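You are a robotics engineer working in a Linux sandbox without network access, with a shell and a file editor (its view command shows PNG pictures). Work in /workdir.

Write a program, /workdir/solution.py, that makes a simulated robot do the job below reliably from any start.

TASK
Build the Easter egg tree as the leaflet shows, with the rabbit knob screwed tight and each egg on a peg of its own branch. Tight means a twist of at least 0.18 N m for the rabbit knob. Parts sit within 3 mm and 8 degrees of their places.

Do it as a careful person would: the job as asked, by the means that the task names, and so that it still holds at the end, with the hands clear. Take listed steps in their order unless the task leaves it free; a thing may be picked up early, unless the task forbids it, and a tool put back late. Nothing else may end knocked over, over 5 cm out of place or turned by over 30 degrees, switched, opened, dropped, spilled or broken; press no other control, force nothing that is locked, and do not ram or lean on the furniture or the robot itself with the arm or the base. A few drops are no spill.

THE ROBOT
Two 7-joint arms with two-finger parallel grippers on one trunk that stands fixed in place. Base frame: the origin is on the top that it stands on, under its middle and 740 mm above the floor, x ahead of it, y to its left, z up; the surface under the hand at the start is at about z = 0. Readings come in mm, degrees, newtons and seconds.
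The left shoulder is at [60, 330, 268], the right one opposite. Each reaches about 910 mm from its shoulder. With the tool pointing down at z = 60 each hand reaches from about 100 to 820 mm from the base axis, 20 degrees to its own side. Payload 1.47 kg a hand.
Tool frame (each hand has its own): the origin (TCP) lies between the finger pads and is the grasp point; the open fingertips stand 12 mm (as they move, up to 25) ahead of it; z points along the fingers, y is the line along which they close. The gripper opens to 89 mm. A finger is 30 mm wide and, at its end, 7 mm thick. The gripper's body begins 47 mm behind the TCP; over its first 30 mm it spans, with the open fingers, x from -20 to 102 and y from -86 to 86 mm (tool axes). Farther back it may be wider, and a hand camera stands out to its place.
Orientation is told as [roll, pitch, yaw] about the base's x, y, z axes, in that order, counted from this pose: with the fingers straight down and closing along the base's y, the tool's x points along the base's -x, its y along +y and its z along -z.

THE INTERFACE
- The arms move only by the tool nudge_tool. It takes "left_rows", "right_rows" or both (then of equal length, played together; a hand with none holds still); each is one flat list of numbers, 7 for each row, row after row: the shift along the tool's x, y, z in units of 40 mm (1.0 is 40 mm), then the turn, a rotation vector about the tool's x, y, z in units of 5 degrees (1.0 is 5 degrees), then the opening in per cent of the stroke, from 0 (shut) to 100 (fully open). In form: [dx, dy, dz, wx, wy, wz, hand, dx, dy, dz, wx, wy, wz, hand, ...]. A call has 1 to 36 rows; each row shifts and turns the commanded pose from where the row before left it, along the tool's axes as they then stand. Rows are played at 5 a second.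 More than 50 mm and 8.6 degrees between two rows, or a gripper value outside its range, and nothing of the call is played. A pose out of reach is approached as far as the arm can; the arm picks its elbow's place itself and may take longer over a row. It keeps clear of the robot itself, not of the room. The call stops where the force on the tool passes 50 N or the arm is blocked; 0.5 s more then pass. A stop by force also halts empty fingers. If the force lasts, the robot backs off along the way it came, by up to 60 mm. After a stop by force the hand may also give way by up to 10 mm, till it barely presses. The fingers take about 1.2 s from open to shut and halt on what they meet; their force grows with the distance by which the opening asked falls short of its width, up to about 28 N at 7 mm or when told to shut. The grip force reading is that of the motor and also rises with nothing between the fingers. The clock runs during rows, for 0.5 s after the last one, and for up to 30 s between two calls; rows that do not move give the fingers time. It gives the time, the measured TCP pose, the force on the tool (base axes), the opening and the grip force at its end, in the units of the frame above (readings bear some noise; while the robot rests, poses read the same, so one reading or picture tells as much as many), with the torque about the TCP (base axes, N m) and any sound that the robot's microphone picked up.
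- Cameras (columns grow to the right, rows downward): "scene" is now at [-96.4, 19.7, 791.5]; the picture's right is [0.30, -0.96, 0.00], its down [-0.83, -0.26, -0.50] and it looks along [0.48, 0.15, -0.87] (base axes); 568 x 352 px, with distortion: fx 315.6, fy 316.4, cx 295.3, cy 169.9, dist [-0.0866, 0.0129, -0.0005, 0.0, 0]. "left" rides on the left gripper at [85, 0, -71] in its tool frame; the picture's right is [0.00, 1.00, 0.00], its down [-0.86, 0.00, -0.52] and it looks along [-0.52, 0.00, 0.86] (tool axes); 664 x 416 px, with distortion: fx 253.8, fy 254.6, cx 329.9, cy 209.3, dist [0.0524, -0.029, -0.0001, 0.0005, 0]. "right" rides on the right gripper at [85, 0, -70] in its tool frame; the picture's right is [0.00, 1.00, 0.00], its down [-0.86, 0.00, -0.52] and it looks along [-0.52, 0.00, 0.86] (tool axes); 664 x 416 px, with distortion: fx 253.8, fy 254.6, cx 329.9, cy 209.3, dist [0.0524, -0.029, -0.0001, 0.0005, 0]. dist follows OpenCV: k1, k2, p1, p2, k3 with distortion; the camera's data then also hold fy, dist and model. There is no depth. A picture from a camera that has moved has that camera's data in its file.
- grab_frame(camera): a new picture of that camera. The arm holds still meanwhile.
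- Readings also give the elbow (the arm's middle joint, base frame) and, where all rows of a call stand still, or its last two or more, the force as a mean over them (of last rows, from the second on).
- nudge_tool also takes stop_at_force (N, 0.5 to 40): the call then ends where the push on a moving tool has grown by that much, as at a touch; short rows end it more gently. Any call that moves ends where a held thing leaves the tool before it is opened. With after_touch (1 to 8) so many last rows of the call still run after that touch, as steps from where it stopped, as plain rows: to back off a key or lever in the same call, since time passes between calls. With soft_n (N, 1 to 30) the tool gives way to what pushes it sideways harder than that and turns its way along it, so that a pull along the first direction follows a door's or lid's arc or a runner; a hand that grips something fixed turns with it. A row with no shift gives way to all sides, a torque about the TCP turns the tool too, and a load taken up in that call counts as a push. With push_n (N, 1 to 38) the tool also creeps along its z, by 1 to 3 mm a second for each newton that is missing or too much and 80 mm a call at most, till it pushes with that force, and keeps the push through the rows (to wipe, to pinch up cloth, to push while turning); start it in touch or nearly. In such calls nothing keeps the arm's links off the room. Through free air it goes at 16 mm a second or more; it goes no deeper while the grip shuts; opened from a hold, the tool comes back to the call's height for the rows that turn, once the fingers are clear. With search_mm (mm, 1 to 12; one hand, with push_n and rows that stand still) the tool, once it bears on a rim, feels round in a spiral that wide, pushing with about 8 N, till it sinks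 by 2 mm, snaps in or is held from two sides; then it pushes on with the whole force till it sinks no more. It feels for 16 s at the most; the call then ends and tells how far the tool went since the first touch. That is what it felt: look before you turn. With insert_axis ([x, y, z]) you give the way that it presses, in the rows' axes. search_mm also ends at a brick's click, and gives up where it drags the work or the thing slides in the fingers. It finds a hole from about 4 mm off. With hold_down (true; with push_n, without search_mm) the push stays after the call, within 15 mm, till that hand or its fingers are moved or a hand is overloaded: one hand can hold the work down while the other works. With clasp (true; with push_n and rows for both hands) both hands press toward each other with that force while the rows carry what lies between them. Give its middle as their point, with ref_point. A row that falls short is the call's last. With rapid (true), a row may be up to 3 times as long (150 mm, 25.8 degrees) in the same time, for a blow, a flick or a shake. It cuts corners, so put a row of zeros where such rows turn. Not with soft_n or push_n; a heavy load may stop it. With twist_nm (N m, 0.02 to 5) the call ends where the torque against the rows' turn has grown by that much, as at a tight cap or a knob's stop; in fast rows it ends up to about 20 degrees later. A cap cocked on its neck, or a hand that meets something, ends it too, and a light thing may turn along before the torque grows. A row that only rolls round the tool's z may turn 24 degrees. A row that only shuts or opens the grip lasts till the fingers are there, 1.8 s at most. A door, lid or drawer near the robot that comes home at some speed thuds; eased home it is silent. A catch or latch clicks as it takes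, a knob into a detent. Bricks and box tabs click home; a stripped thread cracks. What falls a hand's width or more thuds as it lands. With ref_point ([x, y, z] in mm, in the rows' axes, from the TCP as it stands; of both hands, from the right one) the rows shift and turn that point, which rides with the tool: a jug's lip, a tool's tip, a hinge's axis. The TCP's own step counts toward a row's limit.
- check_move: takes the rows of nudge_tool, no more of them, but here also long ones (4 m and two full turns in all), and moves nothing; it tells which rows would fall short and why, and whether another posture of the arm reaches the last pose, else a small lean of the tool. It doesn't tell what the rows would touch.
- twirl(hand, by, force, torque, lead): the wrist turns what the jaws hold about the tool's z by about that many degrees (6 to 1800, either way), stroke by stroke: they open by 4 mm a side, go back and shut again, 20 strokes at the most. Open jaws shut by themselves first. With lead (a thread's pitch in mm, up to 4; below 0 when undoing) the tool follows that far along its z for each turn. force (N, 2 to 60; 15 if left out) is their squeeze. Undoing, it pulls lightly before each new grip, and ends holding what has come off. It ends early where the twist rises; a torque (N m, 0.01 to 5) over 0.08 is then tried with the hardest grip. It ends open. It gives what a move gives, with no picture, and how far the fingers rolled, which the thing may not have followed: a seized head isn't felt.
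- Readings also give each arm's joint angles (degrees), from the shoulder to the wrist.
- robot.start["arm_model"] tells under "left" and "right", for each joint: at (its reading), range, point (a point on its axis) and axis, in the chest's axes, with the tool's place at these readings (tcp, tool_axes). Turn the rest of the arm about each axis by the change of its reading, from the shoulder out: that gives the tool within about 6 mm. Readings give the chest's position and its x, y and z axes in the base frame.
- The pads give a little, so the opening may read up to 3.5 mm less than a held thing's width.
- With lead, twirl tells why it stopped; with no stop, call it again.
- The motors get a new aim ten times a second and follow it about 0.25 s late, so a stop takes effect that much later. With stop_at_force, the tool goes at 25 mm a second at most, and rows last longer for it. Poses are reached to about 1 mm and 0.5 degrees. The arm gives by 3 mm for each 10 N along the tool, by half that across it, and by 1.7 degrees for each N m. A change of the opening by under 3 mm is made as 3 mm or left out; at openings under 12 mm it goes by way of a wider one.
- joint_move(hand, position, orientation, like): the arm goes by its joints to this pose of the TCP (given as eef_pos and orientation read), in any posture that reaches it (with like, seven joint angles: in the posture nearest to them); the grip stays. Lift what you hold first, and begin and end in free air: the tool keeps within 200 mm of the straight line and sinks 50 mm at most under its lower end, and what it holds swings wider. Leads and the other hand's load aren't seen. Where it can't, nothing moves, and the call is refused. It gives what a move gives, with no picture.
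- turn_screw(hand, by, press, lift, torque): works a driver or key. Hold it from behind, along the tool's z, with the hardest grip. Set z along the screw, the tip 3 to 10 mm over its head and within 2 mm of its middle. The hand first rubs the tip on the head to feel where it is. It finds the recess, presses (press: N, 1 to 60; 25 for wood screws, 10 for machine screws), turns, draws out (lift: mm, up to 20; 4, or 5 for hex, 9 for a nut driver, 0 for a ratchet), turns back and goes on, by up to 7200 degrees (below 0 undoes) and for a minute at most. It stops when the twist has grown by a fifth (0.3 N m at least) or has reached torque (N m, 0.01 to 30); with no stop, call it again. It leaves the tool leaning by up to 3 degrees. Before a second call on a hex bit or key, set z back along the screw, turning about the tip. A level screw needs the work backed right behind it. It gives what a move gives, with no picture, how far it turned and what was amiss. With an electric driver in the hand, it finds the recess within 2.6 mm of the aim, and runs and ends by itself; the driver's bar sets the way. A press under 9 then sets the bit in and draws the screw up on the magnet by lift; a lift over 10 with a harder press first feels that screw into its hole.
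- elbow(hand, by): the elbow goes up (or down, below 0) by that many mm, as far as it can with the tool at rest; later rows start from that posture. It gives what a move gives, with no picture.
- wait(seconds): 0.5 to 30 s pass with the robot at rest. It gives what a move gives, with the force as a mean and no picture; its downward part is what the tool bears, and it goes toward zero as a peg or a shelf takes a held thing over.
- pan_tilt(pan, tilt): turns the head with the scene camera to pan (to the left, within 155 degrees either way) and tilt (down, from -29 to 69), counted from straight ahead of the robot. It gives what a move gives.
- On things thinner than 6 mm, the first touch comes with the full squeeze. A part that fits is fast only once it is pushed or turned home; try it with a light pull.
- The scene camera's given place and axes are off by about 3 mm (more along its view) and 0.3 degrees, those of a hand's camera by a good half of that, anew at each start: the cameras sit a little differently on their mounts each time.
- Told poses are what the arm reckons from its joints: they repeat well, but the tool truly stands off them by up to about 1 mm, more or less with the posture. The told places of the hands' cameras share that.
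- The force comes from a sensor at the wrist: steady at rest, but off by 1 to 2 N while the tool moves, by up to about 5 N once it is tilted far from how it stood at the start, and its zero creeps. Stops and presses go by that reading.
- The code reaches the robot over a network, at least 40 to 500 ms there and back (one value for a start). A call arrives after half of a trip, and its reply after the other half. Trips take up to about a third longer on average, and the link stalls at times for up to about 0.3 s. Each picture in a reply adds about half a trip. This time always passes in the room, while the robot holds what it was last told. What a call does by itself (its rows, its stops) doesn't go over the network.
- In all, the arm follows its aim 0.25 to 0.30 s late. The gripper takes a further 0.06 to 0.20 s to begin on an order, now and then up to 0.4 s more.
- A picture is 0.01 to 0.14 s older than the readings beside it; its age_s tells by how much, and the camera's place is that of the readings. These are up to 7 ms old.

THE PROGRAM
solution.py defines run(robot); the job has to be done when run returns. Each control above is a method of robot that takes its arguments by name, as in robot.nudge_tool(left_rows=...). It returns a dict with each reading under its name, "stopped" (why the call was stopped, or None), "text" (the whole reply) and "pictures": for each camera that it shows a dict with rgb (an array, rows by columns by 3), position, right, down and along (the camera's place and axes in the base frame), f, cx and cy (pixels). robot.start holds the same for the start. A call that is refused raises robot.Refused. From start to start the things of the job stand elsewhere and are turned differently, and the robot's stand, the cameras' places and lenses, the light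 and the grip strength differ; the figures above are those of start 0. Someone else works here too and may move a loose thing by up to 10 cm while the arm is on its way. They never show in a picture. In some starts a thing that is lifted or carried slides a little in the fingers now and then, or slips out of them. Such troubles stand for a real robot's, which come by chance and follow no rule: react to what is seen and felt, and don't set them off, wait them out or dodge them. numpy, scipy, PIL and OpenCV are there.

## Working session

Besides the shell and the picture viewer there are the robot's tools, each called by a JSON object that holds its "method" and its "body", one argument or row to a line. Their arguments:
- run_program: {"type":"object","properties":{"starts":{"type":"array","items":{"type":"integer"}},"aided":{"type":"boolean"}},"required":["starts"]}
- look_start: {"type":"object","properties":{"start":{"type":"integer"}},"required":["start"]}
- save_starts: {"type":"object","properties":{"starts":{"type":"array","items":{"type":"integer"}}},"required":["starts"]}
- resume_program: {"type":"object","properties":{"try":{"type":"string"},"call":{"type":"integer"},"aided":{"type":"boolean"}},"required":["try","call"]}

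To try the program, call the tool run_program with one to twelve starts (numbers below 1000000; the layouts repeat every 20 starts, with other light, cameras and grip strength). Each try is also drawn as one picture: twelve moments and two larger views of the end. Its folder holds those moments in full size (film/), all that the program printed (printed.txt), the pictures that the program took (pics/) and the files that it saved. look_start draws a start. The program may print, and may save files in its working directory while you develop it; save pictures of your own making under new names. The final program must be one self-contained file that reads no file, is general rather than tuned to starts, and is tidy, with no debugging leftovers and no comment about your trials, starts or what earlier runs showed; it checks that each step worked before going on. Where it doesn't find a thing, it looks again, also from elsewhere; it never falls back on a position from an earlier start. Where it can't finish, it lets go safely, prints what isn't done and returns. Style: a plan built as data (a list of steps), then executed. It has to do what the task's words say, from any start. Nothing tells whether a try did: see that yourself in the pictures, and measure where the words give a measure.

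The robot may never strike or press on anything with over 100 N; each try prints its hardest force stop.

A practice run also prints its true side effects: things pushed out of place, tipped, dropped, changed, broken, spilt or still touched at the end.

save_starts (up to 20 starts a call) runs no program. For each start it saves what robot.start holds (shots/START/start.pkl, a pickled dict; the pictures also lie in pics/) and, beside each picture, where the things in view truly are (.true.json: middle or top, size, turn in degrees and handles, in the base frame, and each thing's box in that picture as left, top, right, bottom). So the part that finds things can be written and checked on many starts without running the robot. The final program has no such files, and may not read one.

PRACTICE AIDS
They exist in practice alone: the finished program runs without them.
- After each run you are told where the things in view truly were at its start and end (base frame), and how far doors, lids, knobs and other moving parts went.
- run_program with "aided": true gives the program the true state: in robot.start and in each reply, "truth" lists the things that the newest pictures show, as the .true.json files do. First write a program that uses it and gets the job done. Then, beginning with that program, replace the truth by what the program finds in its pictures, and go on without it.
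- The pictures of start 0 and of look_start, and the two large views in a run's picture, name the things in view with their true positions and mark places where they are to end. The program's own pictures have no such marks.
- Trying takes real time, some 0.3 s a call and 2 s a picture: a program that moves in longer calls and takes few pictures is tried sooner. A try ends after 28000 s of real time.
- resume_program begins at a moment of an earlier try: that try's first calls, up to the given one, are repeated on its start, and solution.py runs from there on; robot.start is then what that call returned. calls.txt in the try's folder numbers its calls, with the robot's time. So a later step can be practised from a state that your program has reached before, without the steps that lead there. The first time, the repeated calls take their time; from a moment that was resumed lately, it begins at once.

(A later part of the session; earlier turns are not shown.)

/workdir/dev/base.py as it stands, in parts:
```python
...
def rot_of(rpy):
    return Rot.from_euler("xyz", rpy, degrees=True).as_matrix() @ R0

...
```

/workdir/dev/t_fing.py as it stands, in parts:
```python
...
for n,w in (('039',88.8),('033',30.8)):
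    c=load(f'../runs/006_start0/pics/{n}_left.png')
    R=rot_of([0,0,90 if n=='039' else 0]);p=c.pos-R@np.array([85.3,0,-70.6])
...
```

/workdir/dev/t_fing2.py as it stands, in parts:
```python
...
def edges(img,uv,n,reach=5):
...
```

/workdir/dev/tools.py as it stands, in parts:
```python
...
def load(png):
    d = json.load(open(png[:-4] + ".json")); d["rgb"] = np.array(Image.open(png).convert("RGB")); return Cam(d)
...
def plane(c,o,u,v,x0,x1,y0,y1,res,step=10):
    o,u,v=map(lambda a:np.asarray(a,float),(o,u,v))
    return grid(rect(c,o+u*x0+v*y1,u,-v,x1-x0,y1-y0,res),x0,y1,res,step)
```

```bash
cd /workdir/dev; cat > p0_head.py <<'EOF'
"""Builds the Easter egg tree: threads the branches and beads on the post, screws the
rabbit knob on and sets the eggs on their pegs.

Lengths are in mm, angles in degrees, forces in N. A pose is a 4 x 4 matrix in the base
frame. A part's own frame lies in the middle of its underside, with z up.
"""
import copy
import itertools
import math
from collections import namedtuple

import cv2
import numpy as np
from scipy.spatial.transform import Rotation

EOF
cat > p1_geom.py <<'EOF'
# ---------------------------------------------------------------- geometry

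X, Y, Z = np.eye(3)
DOWN = np.diag([-1.0, 1.0, -1.0])


def pose(position=(0, 0, 0), axes=None):
    T = np.eye(4)
    T[:3, 3] = position
    if axes is not None:
        T[:3, :3] = axes
    return T


def turn(vector):
    """The rotation matrix of a rotation vector in degrees."""
    return Rotation.from_rotvec(np.asarray(vector, float), degrees=True).as_matrix()


def turn_between(a, b):
    """The rotation vector, in base axes, that takes the axes of pose a to those of pose b."""
    return Rotation.from_matrix(b[:3, :3] @ a[:3, :3].T).as_rotvec(degrees=True)


def shifted(T, by):
    return pose(T[:3, 3] + by, T[:3, :3])


def inverse(T):
    return pose(-T[:3, :3].T @ T[:3, 3], T[:3, :3].T)


def apply(T, points):
    return np.asarray(points, float) @ T[:3, :3].T + T[:3, 3]


def unit(v):
    return v / np.maximum(np.linalg.norm(v, axis=-1, keepdims=True), 1e-9)


def angle(a, b):
    return math.degrees(math.acos(np.clip(unit(a) @ unit(b), -1, 1)))


def heading(v):
    return math.degrees(math.atan2(v[1], v[0]))


def flat_distance(a, b):
    return float(np.linalg.norm(a[:2, 3] - b[:2, 3]))


def lathe(profile, at=(0, 0)):
    """Points on a body of revolution, from (radius, height) pairs."""
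    a = np.linspace(0, 2 * math.pi, 48, endpoint=False)
    return np.concatenate([np.c_[at[0] + r * np.cos(a), at[1] + r * np.sin(a), np.full(48, z)]
                           for r, z in profile])


def slab(half_x, half_y, heights, corner=0.0):
    """Points on the rims of a rectangular slab with rounded corners."""
    a = np.radians(np.linspace(0, 90, 5))
    quarter = np.r_[np.c_[half_x - corner + corner * np.cos(a), half_y - corner + corner * np.sin(a)],
                    [(x, half_y) for x in np.arange(0, half_x - corner, 12)],
                    [(half_x, y) for y in np.arange(0, half_y - corner, 12)]]
    rim = np.concatenate([quarter * s for s in ((1, 1), (-1, 1), (-1, -1), (1, -1))])
    return np.concatenate([np.c_[rim, np.full(len(rim), z)] for z in heights])


def box(low, high):
    """A box as (pose of its middle, half sizes)."""
    low, high = np.asarray(low, float), np.asarray(high, float)
    return pose((low + high) / 2), np.abs(high - low) / 2


def moved_boxes(T, boxes):
    return [(T @ middle, half) for middle, half in boxes]


EOF
cat > p2_parts.py <<'EOF'
# ---------------------------------------------------------------- the parts

# A convex piece of a part, whose outline can be looked for. Pieces with a tone are
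# searched from afar by their colour; sharp ones are then measured by their edges.
Piece = namedtuple("Piece", "points tone sharp depth", defaults=(None, True, 6.0))
Shape = namedtuple("Shape", "family tone width middle pieces boxes balls")

BRANCH_THICKNESS, PEG_TOP, BEAD_HEIGHT = 15.0, 25.0, 34.0
PLATE_TOP, COLLAR_TOP, POST_TOP, STUD_TOP = 24.0, 36.0, 197.0, 209.0
BRANCH_LENGTHS = {"longest branch": 260.0, "long branch": 218.0, "short branch": 170.0,
                  "shortest branch": 130.0}
EGG_COLOURS = ("pink", "blue", "yellow", "purple")
EGG_PROFILE = [(11.0, 0), (14.0, 3.5), (16.5, 8), (18.3, 13.5), (19.0, 20), (18.3, 27), (16.5, 33.5), (13.5, 40),
               (9.5, 45.5), (5.0, 48.8), (0.0, 50)]
KNOB_PROFILE = [(12.0, 0), (16.0, 6), (16.0, 20), (12.0, 29), (6.0, 33)]


def peg_reach(kind):
    return BRANCH_LENGTHS[kind] / 2 - 15.0


def peg_piece(x):
    return Piece(lathe([(3.0, BRANCH_THICKNESS), (3.0, PEG_TOP - 1), (2.0, PEG_TOP)], (x, 0)))


def branch_shape(kind):
    half, reach = BRANCH_LENGTHS[kind] / 2, peg_reach(kind)
    pieces = [Piece(slab(half, 14, (0, BRANCH_THICKNESS), 6), "green", False, 12),
              Piece(slab(half, 14, (BRANCH_THICKNESS,), 6)), Piece(slab(7.5, 7.5, (BRANCH_THICKNESS,))),
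              peg_piece(reach), peg_piece(-reach)]
    balls = [(x, y, 7.5, 8.5) for x in np.linspace(7 - half, half - 7, int(half / 5)) for y in (-6.5, 6.5)]
    balls += [(x, 0, PEG_TOP - 4, 4.5) for x in (-reach, reach)]
    return Shape("branch", "green", 28.0, 7.5, pieces, [box((-half, -14, 0), (half, 14, BRANCH_THICKNESS))],
                 np.array(balls))


def egg_shape(colour):
    return Shape("egg", colour, 38.0, 22.0, [Piece(lathe(EGG_PROFILE), colour, True, 15)],
                 [box((-18, -18, 0), (18, 18, 49))], np.array([(0, 0, 19.5, 19.5), (0, 0, 35, 15)]))


def bead_shape():
    pieces = [Piece(lathe([(16, 0), (16, BEAD_HEIGHT)]), "wood", True, 5), Piece(lathe([(10.5, BEAD_HEIGHT)]))]
    balls = [(x, y, z, 10.5) for x in (-5.5, 5.5) for y in (-5.5, 5.5) for z in (8, 17, 26)]
    return Shape("bead", "wood", 32.0, 17.0, pieces, [box((-16, -16, 0), (16, 16, BEAD_HEIGHT))], np.array(balls))


def knob_shape():
    return Shape("knob", "white", 31.0, 15.0, [Piece(lathe(KNOB_PROFILE), "white", True, 12)],
                 [box((-16, -16, 0), (16, 16, 33)), box((-12, -12, 33), (12, 12, 59))],
                 np.array([(0, 0, 15, 17), (0, 0, 38, 12), (0, 0, 47, 14)]))


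def foot_shape():
    post = np.r_[slab(7, 7, np.arange(COLLAR_TOP, POST_TOP - 4, 12)), slab(7, 7, (POST_TOP - 5,)),
                 slab(4.5, 4.5, (POST_TOP,))]
    pieces = [Piece(slab(95, 65, (0, PLATE_TOP), 1), "white", False, 30), Piece(slab(95, 65, (PLATE_TOP,), 1)),
              Piece(post), Piece(lathe([(3, POST_TOP), (3, STUD_TOP - 1), (2.2, STUD_TOP)]))]
    balls = [(x, y, 12, 14) for x in np.linspace(-84, 84, 11) for y in np.linspace(-54, 54, 8)]
    balls += [(0, 0, 22, 21)] + [(0, 0, z, 9) for z in np.linspace(44, STUD_TOP - 8, 20)]
    boxes = [box((-95, -65, 0), (95, 65, PLATE_TOP)), box((-19, -19, PLATE_TOP), (19, 19, COLLAR_TOP)),
             box((-7, -7, COLLAR_TOP), (7, 7, POST_TOP))]
    return Shape("foot", "white", 130.0, 12.0, pieces, boxes, np.array(balls))


SHAPES = {**{kind: branch_shape(kind) for kind in BRANCH_LENGTHS},
          **{colour + " egg": egg_shape(colour) for colour in EGG_COLOURS},
          "bead": bead_shape(), "rabbit knob": knob_shape(), "foot": foot_shape()}


EOF
cat > p3_view.py <<'EOF'
# ---------------------------------------------------------------- pictures

# Colours as (log red/green, log blue/green), counted from the table's colour.
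TONES = {"table": (0.0, 0.0), "white": (-0.165, 0.09), "wood": (0.0, -0.16), "green": (-0.37, -0.17),
         "pink": (0.27, 0.29), "blue": (-0.56, 0.39), "yellow": (-0.05, -0.78), "purple": (0.06, 0.59)}


class View:
    """A picture with its camera's pose, and the boxes that may hide things in it."""

    def __init__(self, picture, correction=np.eye(4), table_tone=None):
        u, _, vt = np.linalg.svd(np.array([picture["right"], picture["down"], picture["along"]], float).T)
        self.told = pose(picture["position"], u @ vt)
        self.camera = self.told @ correction
        self.focal = np.array([picture["f"], picture.get("fy", picture["f"])], float)
        self.centre = np.array([picture["cx"], picture["cy"]], float)
        self.lens = np.array(picture.get("dist", np.zeros(5)), float)
        self.rgb = np.asarray(picture["rgb"], np.float32)
        self.smooth = cv2.GaussianBlur(self.rgb, (0, 0), 0.6)
        logs = np.log(cv2.GaussianBlur(self.rgb, (0, 0), 0.9) + 4)
        self.chroma = logs[..., [0, 2]] - logs[..., [1]]
        self.light = logs[..., 1]
        self.size = np.array(self.rgb.shape[1::-1])
        self.table_tone = table_tone
        self.screens = []
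        self.tool = None
        self.maps = {}

    @property
    def eye(self):
        return self.camera[:3, 3]

    def seen_from(self, frame):
        """The same view, with all poses counted from that frame."""
        other = copy.copy(self)
        other.camera = inverse(frame) @ self.camera
        other.screens = moved_boxes(inverse(frame), self.screens)
        return other

    def local(self, points):
        return (np.asarray(points, float) - self.eye) @ self.camera[:3, :3]

    def project(self, points):
        c = self.local(points)
        x, y = np.moveaxis(c[..., :2] / np.maximum(c[..., 2:], 1e-3), -1, 0)
        k1, k2, p1, p2, k3 = self.lens
        r2 = np.minimum(x * x + y * y, 3.0)
        gain = 1 + r2 * (k1 + r2 * (k2 + r2 * k3))
        bent = np.stack([x * gain + 2 * p1 * x * y + p2 * (r2 + 2 * x * x),
                         y * gain + p1 * (r2 + 2 * y * y) + 2 * p2 * x * y], -1)
        return bent * self.focal + self.centre

    def rays(self, pixels):
        plain = ((np.asarray(pixels, float) - self.centre) / self.focal).reshape(-1, 1, 2)
        straight = cv2.undistortPoints(plain, np.eye(3), self.lens).reshape(-1, 2)
        return unit(np.c_[straight, np.ones(len(straight))] @ self.camera[:3, :3].T)

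    def on_level(self, pixels, height):
        """Where the rays through these pixels meet a level plane."""
        rays = self.rays(pixels)
        return self.eye + rays * (height - self.eye[2]) / np.minimum(rays[:, 2:], -1e-3)

    def shows(self, points, boxes=(), margin=3):
        """Which of the points lie in the picture with no box before them."""
        pixels = self.project(points)
        clear = ((pixels >= margin) & (pixels <= self.size - 1 - margin)).all(1) & (self.local(points)[:, 2] > 15)
        boxes = [*self.screens, *boxes]
        if boxes and clear.any():
            clear[clear] = ~crosses(points[clear], self.eye, boxes)
        return clear

    def tone(self, name):
        """How surely each pixel has that colour, from 0 to 1."""
        if not self.maps:
            self.maps.update(classify(self.chroma - self.table_tone, self.light))
        return self.maps[name]

    def sample(self, image, pixels, mode=cv2.INTER_LINEAR):
        pixels = pixels.astype(np.float32)
        grid = pixels if pixels.ndim == 3 else pixels[None]
        values = cv2.remap(image, grid[..., 0], grid[..., 1], mode, borderMode=cv2.BORDER_REPLICATE)
        return values if pixels.ndim == 3 else values[0]


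def classify(chroma, light):
    """Soft maps of the colours. Each colour may be paler or deeper than its entry in TONES."""
    white = np.array(TONES["white"], np.float32)
    offset = (chroma - white).astype(np.float32)
    misses = {}
    for name, tone in TONES.items():
        axis = np.array(tone, np.float32) - white
        if name == "white":
            misses[name] = np.linalg.norm(offset, axis=-1)
            continue
        share = np.clip(offset @ axis / (axis @ axis), *{"table": (0.55, 1.4), "wood": (0.75, 1.7)}.get(name, (0.65, 1.8)))
        misses[name] = np.linalg.norm(offset - share[..., None] * axis, axis=-1)
    least = np.min(list(misses.values()), axis=0)
    odds = {name: np.exp((least - miss) / 0.012) for name, miss in misses.items()}
    scale = np.clip((light - 2.9) / 0.4, 0, 1) / sum(odds.values())
    return {name: (value * scale).astype(np.float32) for name, value in odds.items()}


def crosses(points, eye, boxes):
    """Whether the line from each point to the eye runs through any of the boxes."""
    frames = np.array([middle for middle, _ in boxes])
    halves = np.array([half for _, half in boxes])[:, None]
    start = (points - frames[:, None, :3, 3]) @ frames[:, :3, :3]
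    way = (eye - frames[:, None, :3, 3]) @ frames[:, :3, :3] - start
    way = np.where(np.abs(way) < 1e-6, 1e-6, way)
    a, b = (-halves - start) / way, (halves - start) / way
    enter = np.maximum(np.minimum(a, b).max(-1), 0)
    leave = np.minimum(np.maximum(a, b).min(-1), 1)
    return ((leave - enter) * np.linalg.norm(way, axis=-1) > 0.5).any(0)


# ---------------------------------------------------------------- fitting a shape to its edges

Match = namedtuple("Match", "view points pixels normals weights")
Fit = namedtuple("Fit", "pose support count spread")


def outline(view, points):
    """Points some three pixels apart on the outline of a convex piece, with its outward normals."""
    local = view.local(points)
    ahead = local[:, 2] > 15
    if ahead.sum() < 3:
        return np.zeros((0, 3)), np.zeros((0, 2))
    points, local = points[ahead], local[ahead]
    hull = cv2.convexHull((1000 * local[:, :2] / local[:, 2:]).astype(np.float32), returnPoints=False).ravel()
    hull = np.r_[hull, hull[0]]
    run = np.r_[0, np.cumsum(np.linalg.norm(np.diff(unit(local[hull]), axis=0), axis=1))]
    marks = np.arange(0.5, max(8, run[-1] * view.focal[0] / 3), 1.0)
    marks *= run[-1] / (marks[-1] + 0.5)
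    side = np.clip(np.searchsorted(run, marks) - 1, 0, len(hull) - 2)
    a, b = points[hull[side]], points[hull[side + 1]]
    on_line = a + (b - a) * ((marks - run[side]) / np.maximum(run[side + 1] - run[side], 1e-9))[:, None]
    along = unit(view.project(on_line + 0.01 * (b - a)) - view.project(on_line))
    return on_line, np.c_[along[:, 1], -along[:, 0]]


def colour_edges(view, pixels, normals, image, reach, inward):
    """Along each normal, the place where the colour ends."""
    steps = np.arange(-min(reach, inward), reach + 0.1, 0.5)
    profile = view.sample(image, pixels[:, None] + steps[:, None] * normals[:, None]) - 0.5
    total = np.cumsum(profile, axis=1)
    best = total.argmax(1)
    inside = total.max(1) - np.minimum(total.min(1, where=np.arange(len(steps)) <= best[:, None], initial=0), 0)
    outside = total.max(1) - total[:, -1]
    return steps[best] + 0.25, np.clip(np.maximum(np.minimum(inside, 2 * outside + 0.3), 0.3 * outside / len(steps)), 0, 1)


def sharp_edges(view, pixels, normals, reach):
    """Along each normal, the nearest strong change of colour, to a fraction of a pixel."""
    steps = np.arange(-reach - 1, reach + 1.1, 0.5)
    line = pixels[:, None] + steps[:, None] * normals[:, None]
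    across = (normals[:, ::-1] * (1, -1))[:, None]
    profile = sum(view.sample(view.smooth, line + k * across, cv2.INTER_CUBIC) for k in (-1, 0, 1)) / 3
    slope = np.linalg.norm(profile[:, 2:] - profile[:, :-2], axis=-1)
    before, here, after = slope[:, :-2], slope[:, 1:-1], slope[:, 2:]
    places = steps[2:-2]
    merit = np.where((here >= before) & (here > after), here, 0) * np.exp(-0.5 * (places / reach) ** 2)
    pick = np.arange(len(pixels)), merit.argmax(1)
    fine = 0.25 * (before[pick] - after[pick]) / np.minimum(before[pick] - 2 * here[pick] + after[pick], -1e-6)
    return places[pick[1]] + np.clip(fine, -0.25, 0.25), np.clip((merit[pick] - 3) / 12, 0, 1)


def match_piece(view, T, piece, boxes, reach):
    points, normals = outline(view, apply(T, piece.points))
    keep = view.shows(points, boxes) if len(points) else np.zeros(0, bool)
    if not keep.any():
        return None
    points, normals = points[keep], normals[keep]
    pixels = view.project(points)
    if reach > 3:
        inward = max(2.0, piece.depth * view.focal[0] / np.linalg.norm(points.mean(0) - view.eye))
        offsets, weights = colour_edges(view, pixels, normals, view.tone(piece.tone), reach, inward)
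    else:
        offsets, weights = sharp_edges(view, pixels, normals, reach)
    return Match(view, apply(inverse(T), points), pixels + offsets[:, None] * normals, normals, weights)


def settle(T, start, matches, sigma, pivot, scale):
    """Moves pose T onto the matched edges; sigma is how far it may stray from start (3 shifts, 3 turns)."""
    for _ in range(4):
        middle = apply(T, pivot)
        rows, misses, weights = [], [], []
        for m in matches:
            points = apply(T, m.points)
            local = m.view.local(points)
            pull = m.normals * m.view.focal / local[:, 2:]
            pull = np.c_[pull, -(pull * local[:, :2]).sum(1) / local[:, 2]] @ m.view.camera[:3, :3].T
            rows.append(np.c_[pull, np.radians(np.cross(points - middle, pull))])
            misses.append(((m.pixels - m.view.project(points)) * m.normals).sum(1))
            weights.append(m.weights)
        rows, misses, weights = np.concatenate(rows) * sigma, np.concatenate(misses), np.concatenate(weights)
        trust = weights / (1 + (misses / scale) ** 2) / (2 * scale) ** 2
        strayed = np.r_[middle - apply(start, pivot), turn_between(start, T)] / np.maximum(sigma, 1e-3)
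        spread = np.linalg.inv(rows.T @ (rows * trust[:, None]) + np.eye(6))
        step = sigma * (spread @ (rows.T @ (trust * misses) - strayed * (sigma > 0)))
        T = pose(middle + step[:3], turn(step[3:])) @ pose(-middle) @ T
    support = float(np.mean((weights > 0.15) & (np.abs(misses) < 2 * scale)))
    return Fit(T, support, len(misses), sigma * np.sqrt(np.diag(spread)))


def fit(T, pieces, views, sigma, own_boxes=(), other_boxes=(), pivot=(0, 0, 0), reaches=(10, 5, 2.5, 1.5, 1.5)):
    """The pose near T at which the pieces' outlines lie on the edges in the views."""
    start, result = T, Fit(T, 0.0, 0, np.full(6, np.inf))
    for reach in reaches:
        boxes = [*other_boxes, *moved_boxes(result.pose, [(middle, half - 0.6) for middle, half in own_boxes])]
        matches = [match_piece(view, result.pose, piece, boxes, reach) for view in views for piece in pieces
                   if (piece.tone if reach > 3 else piece.sharp)]
        matches = [m for m in matches if m is not None]
        if matches:
            result = settle(result.pose, start, matches, np.asarray(sigma, float), np.asarray(pivot, float),
                            max(0.35, reach / 4))
    return result


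EOF
cat > p4_hand.py <<'EOF'
# ---------------------------------------------------------------- the gripper

FULL_OPENING = 88.8


def fingertip(opening):
    """How far the fingertips stand ahead of the TCP; they swing on 55 mm links."""
    return 12 + 55 * (math.sqrt(1 - (0.645 - (FULL_OPENING - opening) / 110) ** 2) - 0.764)


def finger_boxes(opening, margin=0.0):
    """Fingers and their links, in the tool's frame."""
    half, tip = opening / 2, fingertip(opening)
    spans = [((-15, half, tip - 40), (15, half + 7, tip)), ((-12, half, tip - 42), (12, half + 12.5, tip - 8)),
             ((-13, min(half - 3, 14), -50), (13, half + 16, tip - 36 - 0.09 * opening)),
             ((-8, half, -62 - 0.25 * opening), (8, min(half + 50, 87), tip - 50 - 0.05 * opening))]
    boxes = [box(np.multiply(low, (1, side, 1)), np.multiply(high, (1, side, 1)))
             for low, high in spans for side in (-1, 1)]
    return [(middle, half_size + margin) for middle, half_size in boxes]


BODY_BOXES = [box((-21, -52, -62), (21, 52, -47)), box((-26, -52, -90), (26, 52, -62)),
              box((-38, -50, -190), (38, 50, -90)), box((-57, -16, -113), (-30, 16, -79))]
CAMERA_BOXES = [(pose((93, 0, -82), turn((0, -31, 0))), np.array([14.0, 15.0, 13.0])),
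                (pose((60, 0, -104), turn((0, -31, 0))), np.array([30.0, 6.0, 6.0]))]

# Straight edges of the fully open finger that stand out against the room, as the hand's camera sees them.
FINGER_EDGES = [((-15.0, 44.4, -12.0), (-15.0, 44.4, 9.0)), ((-12.0, 44.4, 12.0), (11.0, 44.4, 12.0)),
                ((15.0, 51.4, 10.5), (15.0, 51.4, 5.0)), ((15.0, 46.7, 12.0), (15.0, 50.0, 12.0)),
                ((15.0, 51.4, -2.0), (15.0, 51.4, -20.0))]


def match_fingers(view, T, opening, reach):
    """The dark-to-light steps near the edges of the open fingers, with the tool at pose T."""
    points, normals = [], []
    for side, (a, b) in itertools.product((-1, 1), FINGER_EDGES):
        line = (np.linspace(a, b, 4 + int(math.dist(a, b) / 2)) + (0, (opening - FULL_OPENING) / 2, 0)) * (1, side, 1)
        ends = view.project(apply(T, [line[0], line[-1], (0, 47 * side, 2)]))
        normal = unit(ends[1] - ends[0])[::-1] * (1, -1)
        points.append(line)
        normals.append(np.tile(normal * np.sign(normal @ (ends[0] - ends[2])), (len(line), 1)))
    points, normals = np.concatenate(points), np.concatenate(normals)
    pixels = view.project(apply(T, points))
    if reach > 3:
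        dark = np.median(view.sample(view.light, view.project(apply(T, [(x, y, 0) for x in (-6, 0, 6) for y in (-44, 44)]))))
        offsets, weights = colour_edges(view, pixels, normals, np.clip((dark + 0.75 - view.light) / 0.6, 0, 1), reach, 9)
    else:
        offsets, weights = sharp_edges(view, pixels, normals, reach)
    return Match(view, points, pixels + offsets[:, None] * normals, normals, weights)


def calibrate(view, tool, opening):
    """The step from the told pose of a hand's camera to its true one, found from the open fingers."""
    sigma = np.array([1.3, 1.3, 1.3, 0.12, 0.12, 0.12])
    found, pivot = Fit(tool, 0.0, 0, None), apply(inverse(tool), view.eye)
    for reach in (12, 8, 5, 2.5, 1.5, 1.5):
        found = settle(found.pose, tool, [match_fingers(view, found.pose, opening, reach)], sigma, pivot,
                       max(0.35, reach / 4))
    return inverse(view.told) @ tool @ inverse(found.pose) @ view.camera, found


EOF
cat > build.sh <<'EOF'
cd /workdir/dev; cat p[0-9]*.py > lib.py
EOF
cat > vt.py <<'EOF'
import json,pickle,glob,sys,time
from PIL import Image
from lib import *
import tools
from tools import sheet, rot_of
np.set_printoptions(suppress=True,precision=2,linewidth=180)
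def pic(png):
    d=json.load(open(png[:-4]+'.json'));d['rgb']=np.array(Image.open(png).convert('RGB'));return d
def toolpose(st,s): return pose(st[s+'_eef_pos'],rot_of(st[s+'_orientation']))
def draw(view,items,S=3,crop=None,gamma=.8):
    im=cv2.resize((255*(view.rgb/255)**gamma).astype(np.uint8),None,fx=S,fy=S,interpolation=cv2.INTER_CUBIC);allp=[]
    for T,pieces,boxes in items:
        for p in pieces:
            pts,n=outline(view,apply(T,p.points))
            if not len(pts): continue
            ok=view.shows(pts,[(m,h-.6) for m,h in moved_boxes(T,boxes)])
            for (u,v) in view.project(pts[ok]):
                cv2.circle(im,(int(((u+.5)*S-.5)*16),int(((v+.5)*S-.5)*16)),12,(255,0,0) if p.sharp else (0,0,255),-1,cv2.LINE_AA,4);allp.append((u,v))
    if crop and allp:
        c=np.clip(((np.min(allp,0)+np.max(allp,0))/2).astype(int),crop//2,view.size-crop//2);im=im[(c[1]-crop//2)*S:(c[1]+crop//2)*S,(c[0]-crop//2)*S:(c[0]+crop//2)*S]
    return im
EOF
cat > t_cal.py <<'EOF'
from vt import *
rows=[];res=[]
for i in range(20):
    st=pickle.load(open(f'../shots/{i}/start.pkl','rb'))
    for s in ('left','right'):
        v=View(st['pictures'][s]);T=toolpose(st,s);w=st[s+'_gripper_width']
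        C,f=calibrate(v,T,w)
        m=match_fingers(v,f.pose,w,1.5);r=((m.pixels-v.project(apply(f.pose,m.points)))*m.normals).sum(1)
        n=np.cumsum([0]+[4+int(math.dist(a,b)/2) for a,b in FINGER_EDGES]*2)
        e=np.array([np.median(r[a:b]) for a,b in zip(n,n[1:])]);res.append(e)
        M=inverse(T)@v.told@C
        d=np.r_[M[:3,3],Rotation.from_matrix(C[:3,:3]).as_rotvec(degrees=True)];rows.append(d)
        if len(sys.argv)>1 or f.support<.8:print(i,s[0],d,round(f.support,2),e)
print(np.mean(rows,0),np.std(rows,0),f.spread);print(np.median(res,0),np.std(res,0))
EOF
sh build.sh; python3 t_cal.py v | cut -c1-150
```

```text
0 l [ 82.5    1.31 -68.88  -0.01   0.01  -0.06] 0.76 [-0.08  0.07 -0.01 -0.89  1.47  0.08 -0.03  0.21 -1.49 -0.12]
0 r [ 81.85   0.78 -69.28  -0.02   0.03  -0.05] 0.72 [-0.02  0.08  0.15 -1.36  0.02  0.08 -0.15 -0.08  0.21 -0.84]
1 l [ 83.04  -0.36 -66.48   0.02   0.03   0.02] 0.9 [ 0.07  0.02  0.24 -1.16 -0.11  0.17  0.02  0.48 -1.21  0.19]
1 r [ 83.64   1.01 -69.15   0.03   0.06   0.03] 0.9 [ 0.18 -0.    0.38 -1.4   0.01  0.2   0.04 -0.03 -1.16  0.46]
2 l [ 85.2   -0.71 -70.92  -0.     0.01  -0.03] 0.77 [-0.1   0.1   0.   -0.89 -0.14  0.08  0.09  0.49 -1.24  0.15]
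2 r [ 85.69   0.65 -71.79  -0.    -0.    -0.04] 0.83 [-0.04  0.15  0.31 -1.07 -0.08 -0.11  0.   -0.1  -1.36 -0.16]
3 l [ 85.73   0.52 -71.44   0.01   0.04   0.05] 0.81 [-0.06  0.01 -0.09 -1.49 -0.77 -0.1   0.11 -0.03 -1.16  0.17]
3 r [ 82.75   1.75 -68.62   0.     0.03  -0.02] 0.86 [ 0.08  0.06  0.42 -1.23 -0.05  0.1   0.03  0.08 -1.45  0.17]
4 l [ 85.41  -0.3  -72.37  -0.03   0.04   0.08] 0.81 [ 0.03 -0.01  0.08 -1.38 -0.15  0.02  0.23  0.27 -0.89  0.23]
4 r [ 85.57   0.3  -70.5    0.01   0.01   0.02] 0.83 [ 0.04  0.05  0.15 -1.4   0.06 -0.06  0.04 -0.01 -1.16 -0.05]
5 l [ 83.36  -0.35 -69.58   0.01   0.02   0.1 ] 0.72 [ 0.05 -0.13 -0.31  0.97 -0.38 -0.08  0.32  0.23 -1.13  0.01]
5 r [ 83.59   0.4  -67.8    0.    -0.03  -0.11] 0.86 [-0.05  0.07  0.3  -1.15 -0.07  0.14 -0.13  0.13 -1.75 -0.61]
6 l [ 84.39   1.77 -67.83   0.04   0.05  -0.07] 0.76 [-0.    0.35  0.37 -0.04 -0.11  0.66 -0.15 -0.29  0.92  0.3 ]
6 r [ 82.96  -1.32 -67.31   0.03   0.02   0.09] 0.74 [ 0.01 -0.02  0.12 -1.55 -0.63 -0.18  0.1  -0.26 -1.2   0.13]
7 l [ 83.47   0.49 -69.03   0.01   0.02   0.  ] 0.83 [ 0.08  0.01  0.27 -1.29 -0.08  0.16  0.04  0.45 -1.27  0.68]
7 r [ 85.01  -0.05 -69.7    0.01  -0.02  -0.03] 0.77 [-0.02  0.1   0.21 -1.2  -0.16 -0.03 -0.02 -0.04 -1.43 -0.85]
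8 l [ 84.37  -1.23 -67.88   0.03  -0.04  -0.11] 0.76 [-0.13  0.24  0.01 -1.01 -0.05  0.14 -0.12  0.16 -1.72 -0.56]
8 r [ 84.52  -0.17 -68.74   0.04   0.02   0.02] 0.71 [-0.04  0.02  0.05 -1.41 -0.83 -0.21  0.07 -0.23 -1.42 -1.25]
9 l [ 83.92   1.12 -70.62  -0.02   0.02  -0.03] 0.87 [ 0.07  0.05  0.33 -1.1   0.05  0.31  0.05  0.36 -1.19  0.52]
9 r [ 82.73   0.88 -66.4    0.03   0.03   0.03] 0.75 [ 0.09 -0.06  0.46 -1.49 -0.52 -0.03  0.05  0.57 -1.05 -0.13]
10 l [ 83.7   -2.29 -68.53   0.02  -0.04  -0.03] 0.8 [ 0.01  0.06  0.1  -1.08 -0.03  0.16  0.01  0.61 -1.17 -0.85]
10 r [ 84.42  -0.41 -69.1    0.03  -0.04  -0.05] 0.89 [ 0.13  0.08  0.22 -1.44  0.3   0.12 -0.    0.08 -1.41 -0.16]
11 l [ 83.27  -1.2  -71.08  -0.03  -0.04  -0.1 ] 0.8 [-0.08  0.12  0.02 -1.22 -0.03  0.2  -0.07  0.24 -1.64 -0.55]
11 r [ 85.91   0.91 -73.07   0.     0.    -0.06] 0.89 [ 0.21  0.16  0.24 -1.22  0.18  0.27  0.02  0.04 -1.37  0.15]
12 l [ 83.51  -0.58 -67.82   0.     0.08   0.2 ] 0.82 [ 0.13 -0.14  0.1  -1.24 -0.17 -0.13  0.37  0.78 -0.59  0.47]
12 r [ 83.4    0.24 -68.45  -0.01   0.04   0.08] 0.88 [ 0.11 -0.07  0.43 -1.46 -0.14 -0.03  0.11  0.17 -0.89 -0.14]
13 l [ 84.7   -0.6  -71.87  -0.     0.02   0.04] 0.88 [ 0.2   0.01  0.1  -1.32  0.11  0.27  0.15  0.29 -1.25  0.37]
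13 r [ 84.91   0.32 -70.72   0.02   0.02   0.  ] 0.89 [ 0.22  0.06  0.25 -1.36  0.13  0.26  0.05  0.13 -1.26  0.17]
14 l [ 82.85   0.57 -68.29   0.02   0.03   0.05] 0.69 [-0.07 -0.07 -0.18 -1.25  1.4  -0.16  0.1   0.04 -1.37 -0.96]
14 r [ 81.86  -1.34 -69.65  -0.03  -0.01   0.01] 0.79 [ 0.03  0.06  0.29 -1.39 -0.05  0.07  0.08  0.15 -1.21  0.22]
15 l [ 85.52   0.8  -69.67   0.01   0.06   0.07] 0.83 [ 0.2  -0.03  0.2  -1.13 -0.06  0.14  0.14  0.52 -1.16  0.66]
15 r [ 86.    -0.36 -69.74   0.02  -0.03  -0.01] 0.9 [ 0.28  0.04  0.16 -1.54  0.15  0.21  0.06  0.13 -1.07 -0.05]
16 l [ 84.57   0.21 -72.71  -0.03   0.07   0.07] 0.81 [ 0.03  0.02  0.11 -1.1  -0.3   0.07  0.36  0.36 -0.99  0.44]
16 r [ 81.54  -0.69 -69.24  -0.03   0.03   0.08] 0.8 [ 0.11 -0.02  0.3  -1.35 -0.03  0.05  0.08  0.25 -1.42  0.32]
17 l [ 83.96   0.68 -68.17   0.01   0.06   0.07] 0.81 [ 0.03 -0.02 -0.05 -1.31 -0.21  0.03  0.29  0.28 -1.15  0.3 ]
17 r [ 83.32   1.24 -67.15   0.03   0.07   0.07] 0.82 [ 0.12 -0.06  0.27 -1.49 -0.56 -0.02  0.1   0.23 -1.1  -0.1 ]
18 l [ 85.09   0.48 -67.7    0.03   0.03  -0.04] 0.89 [-0.07  0.03  0.36 -1.23 -0.5   0.18 -0.08  0.24 -1.59  0.21]
18 r [ 83.88  -0.86 -69.91   0.    -0.02  -0.04] 0.88 [ 0.2   0.05  0.28 -1.52  0.18  0.15  0.02  0.25 -1.22  0.  ]
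19 l [ 82.81   0.63 -70.19  -0.02   0.05   0.14] 0.75 [ 0.2  -0.09 -0.14 -1.59  0.05 -0.06  0.33  0.43 -0.78  0.53]
19 r [ 84.09   0.89 -69.91  -0.01   0.04   0.07] 0.83 [ 0.13 -0.02  0.41 -1.56 -0.09  0.03  0.1   0.14 -1.19  0.17]
[ 83.98   0.13 -69.43   0.01   0.02   0.01] [1.17 0.9  1.63 0.02 0.03 0.07] [0.17 0.27 0.21 0.09 0.12 0.1 ]
[ 0.04  0.03  0.2  -1.3  -0.06  0.08  0.05  0.19 -1.2   0.15] [0.1  0.09 0.18 0.44 0.42 0.16 0.13 0.24 0.46 0.46]
```

```bash
cd /workdir/dev; cat > t_cal2.py <<'EOF'
from vt import *
import lib
from scipy.optimize import least_squares
def edges_of(g):
    xf,xn,yi,yo,tip,yo2=g
    return [((xf,yi,-12.0),(xf,yi,9.0)),((-12.0,yi,tip),(11.0,yi,tip)),((xn,yo,10.5),(xn,yo,5.0)),((xn,46.7,tip),(xn,50.0,tip)),((xn,yo2,-2.0),(xn,yo2,-20.0))]
V=[]
for i in range(20):
    st=pickle.load(open(f'../shots/{i}/start.pkl','rb'))
    for s in ('left','right'): V.append((View(st['pictures'][s]),toolpose(st,s),st[s+'_gripper_width']))
def ev(g):
    lib.FINGER_EDGES[:]=edges_of(g);rows=[];res=[];sup=[]
    for v,T,w in V:
        C,f=calibrate(v,T,w)
        m=match_fingers(v,f.pose,w,2.0);r=((m.pixels-v.project(apply(f.pose,m.points)))*m.normals).sum(1)
        n=np.cumsum([0]+[4+int(math.dist(a,b)/2) for a,b in lib.FINGER_EDGES]*2)
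        res.append([np.median(r[a:b]) for a,b in zip(n,n[1:])]);M=inverse(T)@v.told@C;rows.append(M[:3,3]);sup.append(f.support)
    res=np.array(res);return np.mean(rows,0),np.std(rows,0),np.median(np.r_[res[:,:5],res[:,5:]],0),res.std(0),np.min(sup)
g=np.array([-15,15,44.4,51.4,12,51.4])
def pred(g,cam):
    a=math.radians(31.17);v=copy.copy(V[0][0]);v.camera=pose(cam,np.array([[0,1,0],[-math.cos(a),0,-math.sin(a)],[-math.sin(a),0,math.cos(a)]]).T)
    return [v.project(np.array(e)) for e in edges_of(g)],v
for it in range(3):
    m,sd,r,rs,sup=ev(g);print(g,m,sd,r,rs,sup)
    P,v=pred(g,m*[1,0,1]);tg=[]
    for p,ri in zip(P,r):
        n=unit(p[1]-p[0])[::-1]*(1,-1);n*=np.sign(n@(p[0]-v.project(np.array([0,47,2.]))));tg.append((p.mean(0)+n*ri,n))
    def f(x):
        Q,_=pred(np.r_[x[:2],44.4,x[2:]],[85.3,0,-70.9]);out=[]
        for q,(t,n) in zip(Q,tg):
            nn=unit(q[1]-q[0])[::-1]*(1,-1);out.append(nn@(t-q[0]))
        return out
    x=least_squares(f,g[[0,1,3,4,5]]).x;g=np.r_[x[:2],44.4,x[2:]]
print(g,ev(g))
for n,w in (('039',88.8),('042',61.9),('045',44.0),('033',30.8),('049',17.9)):
    v=View(pic(f'../runs/006_start0/pics/{n}_left.png'));T=v.told@inverse(inverse(V[0][1])@V[0][0].told)
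    C,f=calibrate(v,T@pose([0,0,fingertip(w)-12]),w);print(w,(inverse(T)@v.told@C)[:3,3],f.support)
EOF
python3 t_cal2.py
```

```text
[-15.   15.   44.4  51.4  12.   51.4] [ 83.98   0.13 -69.43] [1.17 0.9  1.63] [ 0.07  0.04  0.2  -1.24  0.23] [0.1  0.34 0.18 0.28 0.8  0.16 0.13 0.26 0.57 0.64] 0.6886792452830188
[-13.75  15.63  44.4   52.01  10.57  52.  ] [ 85.29   0.14 -70.86] [1.19 0.93 1.66] [-0.    0.01 -0.02 -0.02  0.27] [0.1  0.07 0.19 0.14 0.89 0.13 0.08 0.23 0.18 0.68] 0.7452830188679245
[-13.74  15.62  44.4   52.01  10.53  52.12] [ 85.31   0.15 -70.9 ] [1.2  0.94 1.66] [-0.01 -0.    0.02  0.01  1.29] [0.1  0.06 0.22 0.14 0.75 0.12 0.08 0.23 0.18 0.8 ] 0.7641509433962265
[-13.74  15.62  44.4   52.02  10.53  52.63] (array([ 85.21,   0.15, -70.9 ]), array([1.15, 0.9 , 1.66]), array([ 0.07,  0.04, -0.1 , -0.06,  0.34]), array([0.11, 0.08, 0.2 , 0.14, 0.29, 0.13, 0.07, 0.26, 0.19, 0.42]), np.float64(0.8113207547169812))
88.8 [ 83.9    1.2  -70.48] 0.9056603773584906
61.9 [ 83.93   1.29 -70.52] 0.7358490566037735
44.0 [ 84.32   1.29 -70.71] 0.6981132075471698
30.8 [ 83.13   1.28 -69.52] 0.6320754716981132
17.9 [ 85.71   1.21 -70.33] 0.5660377358490566
```

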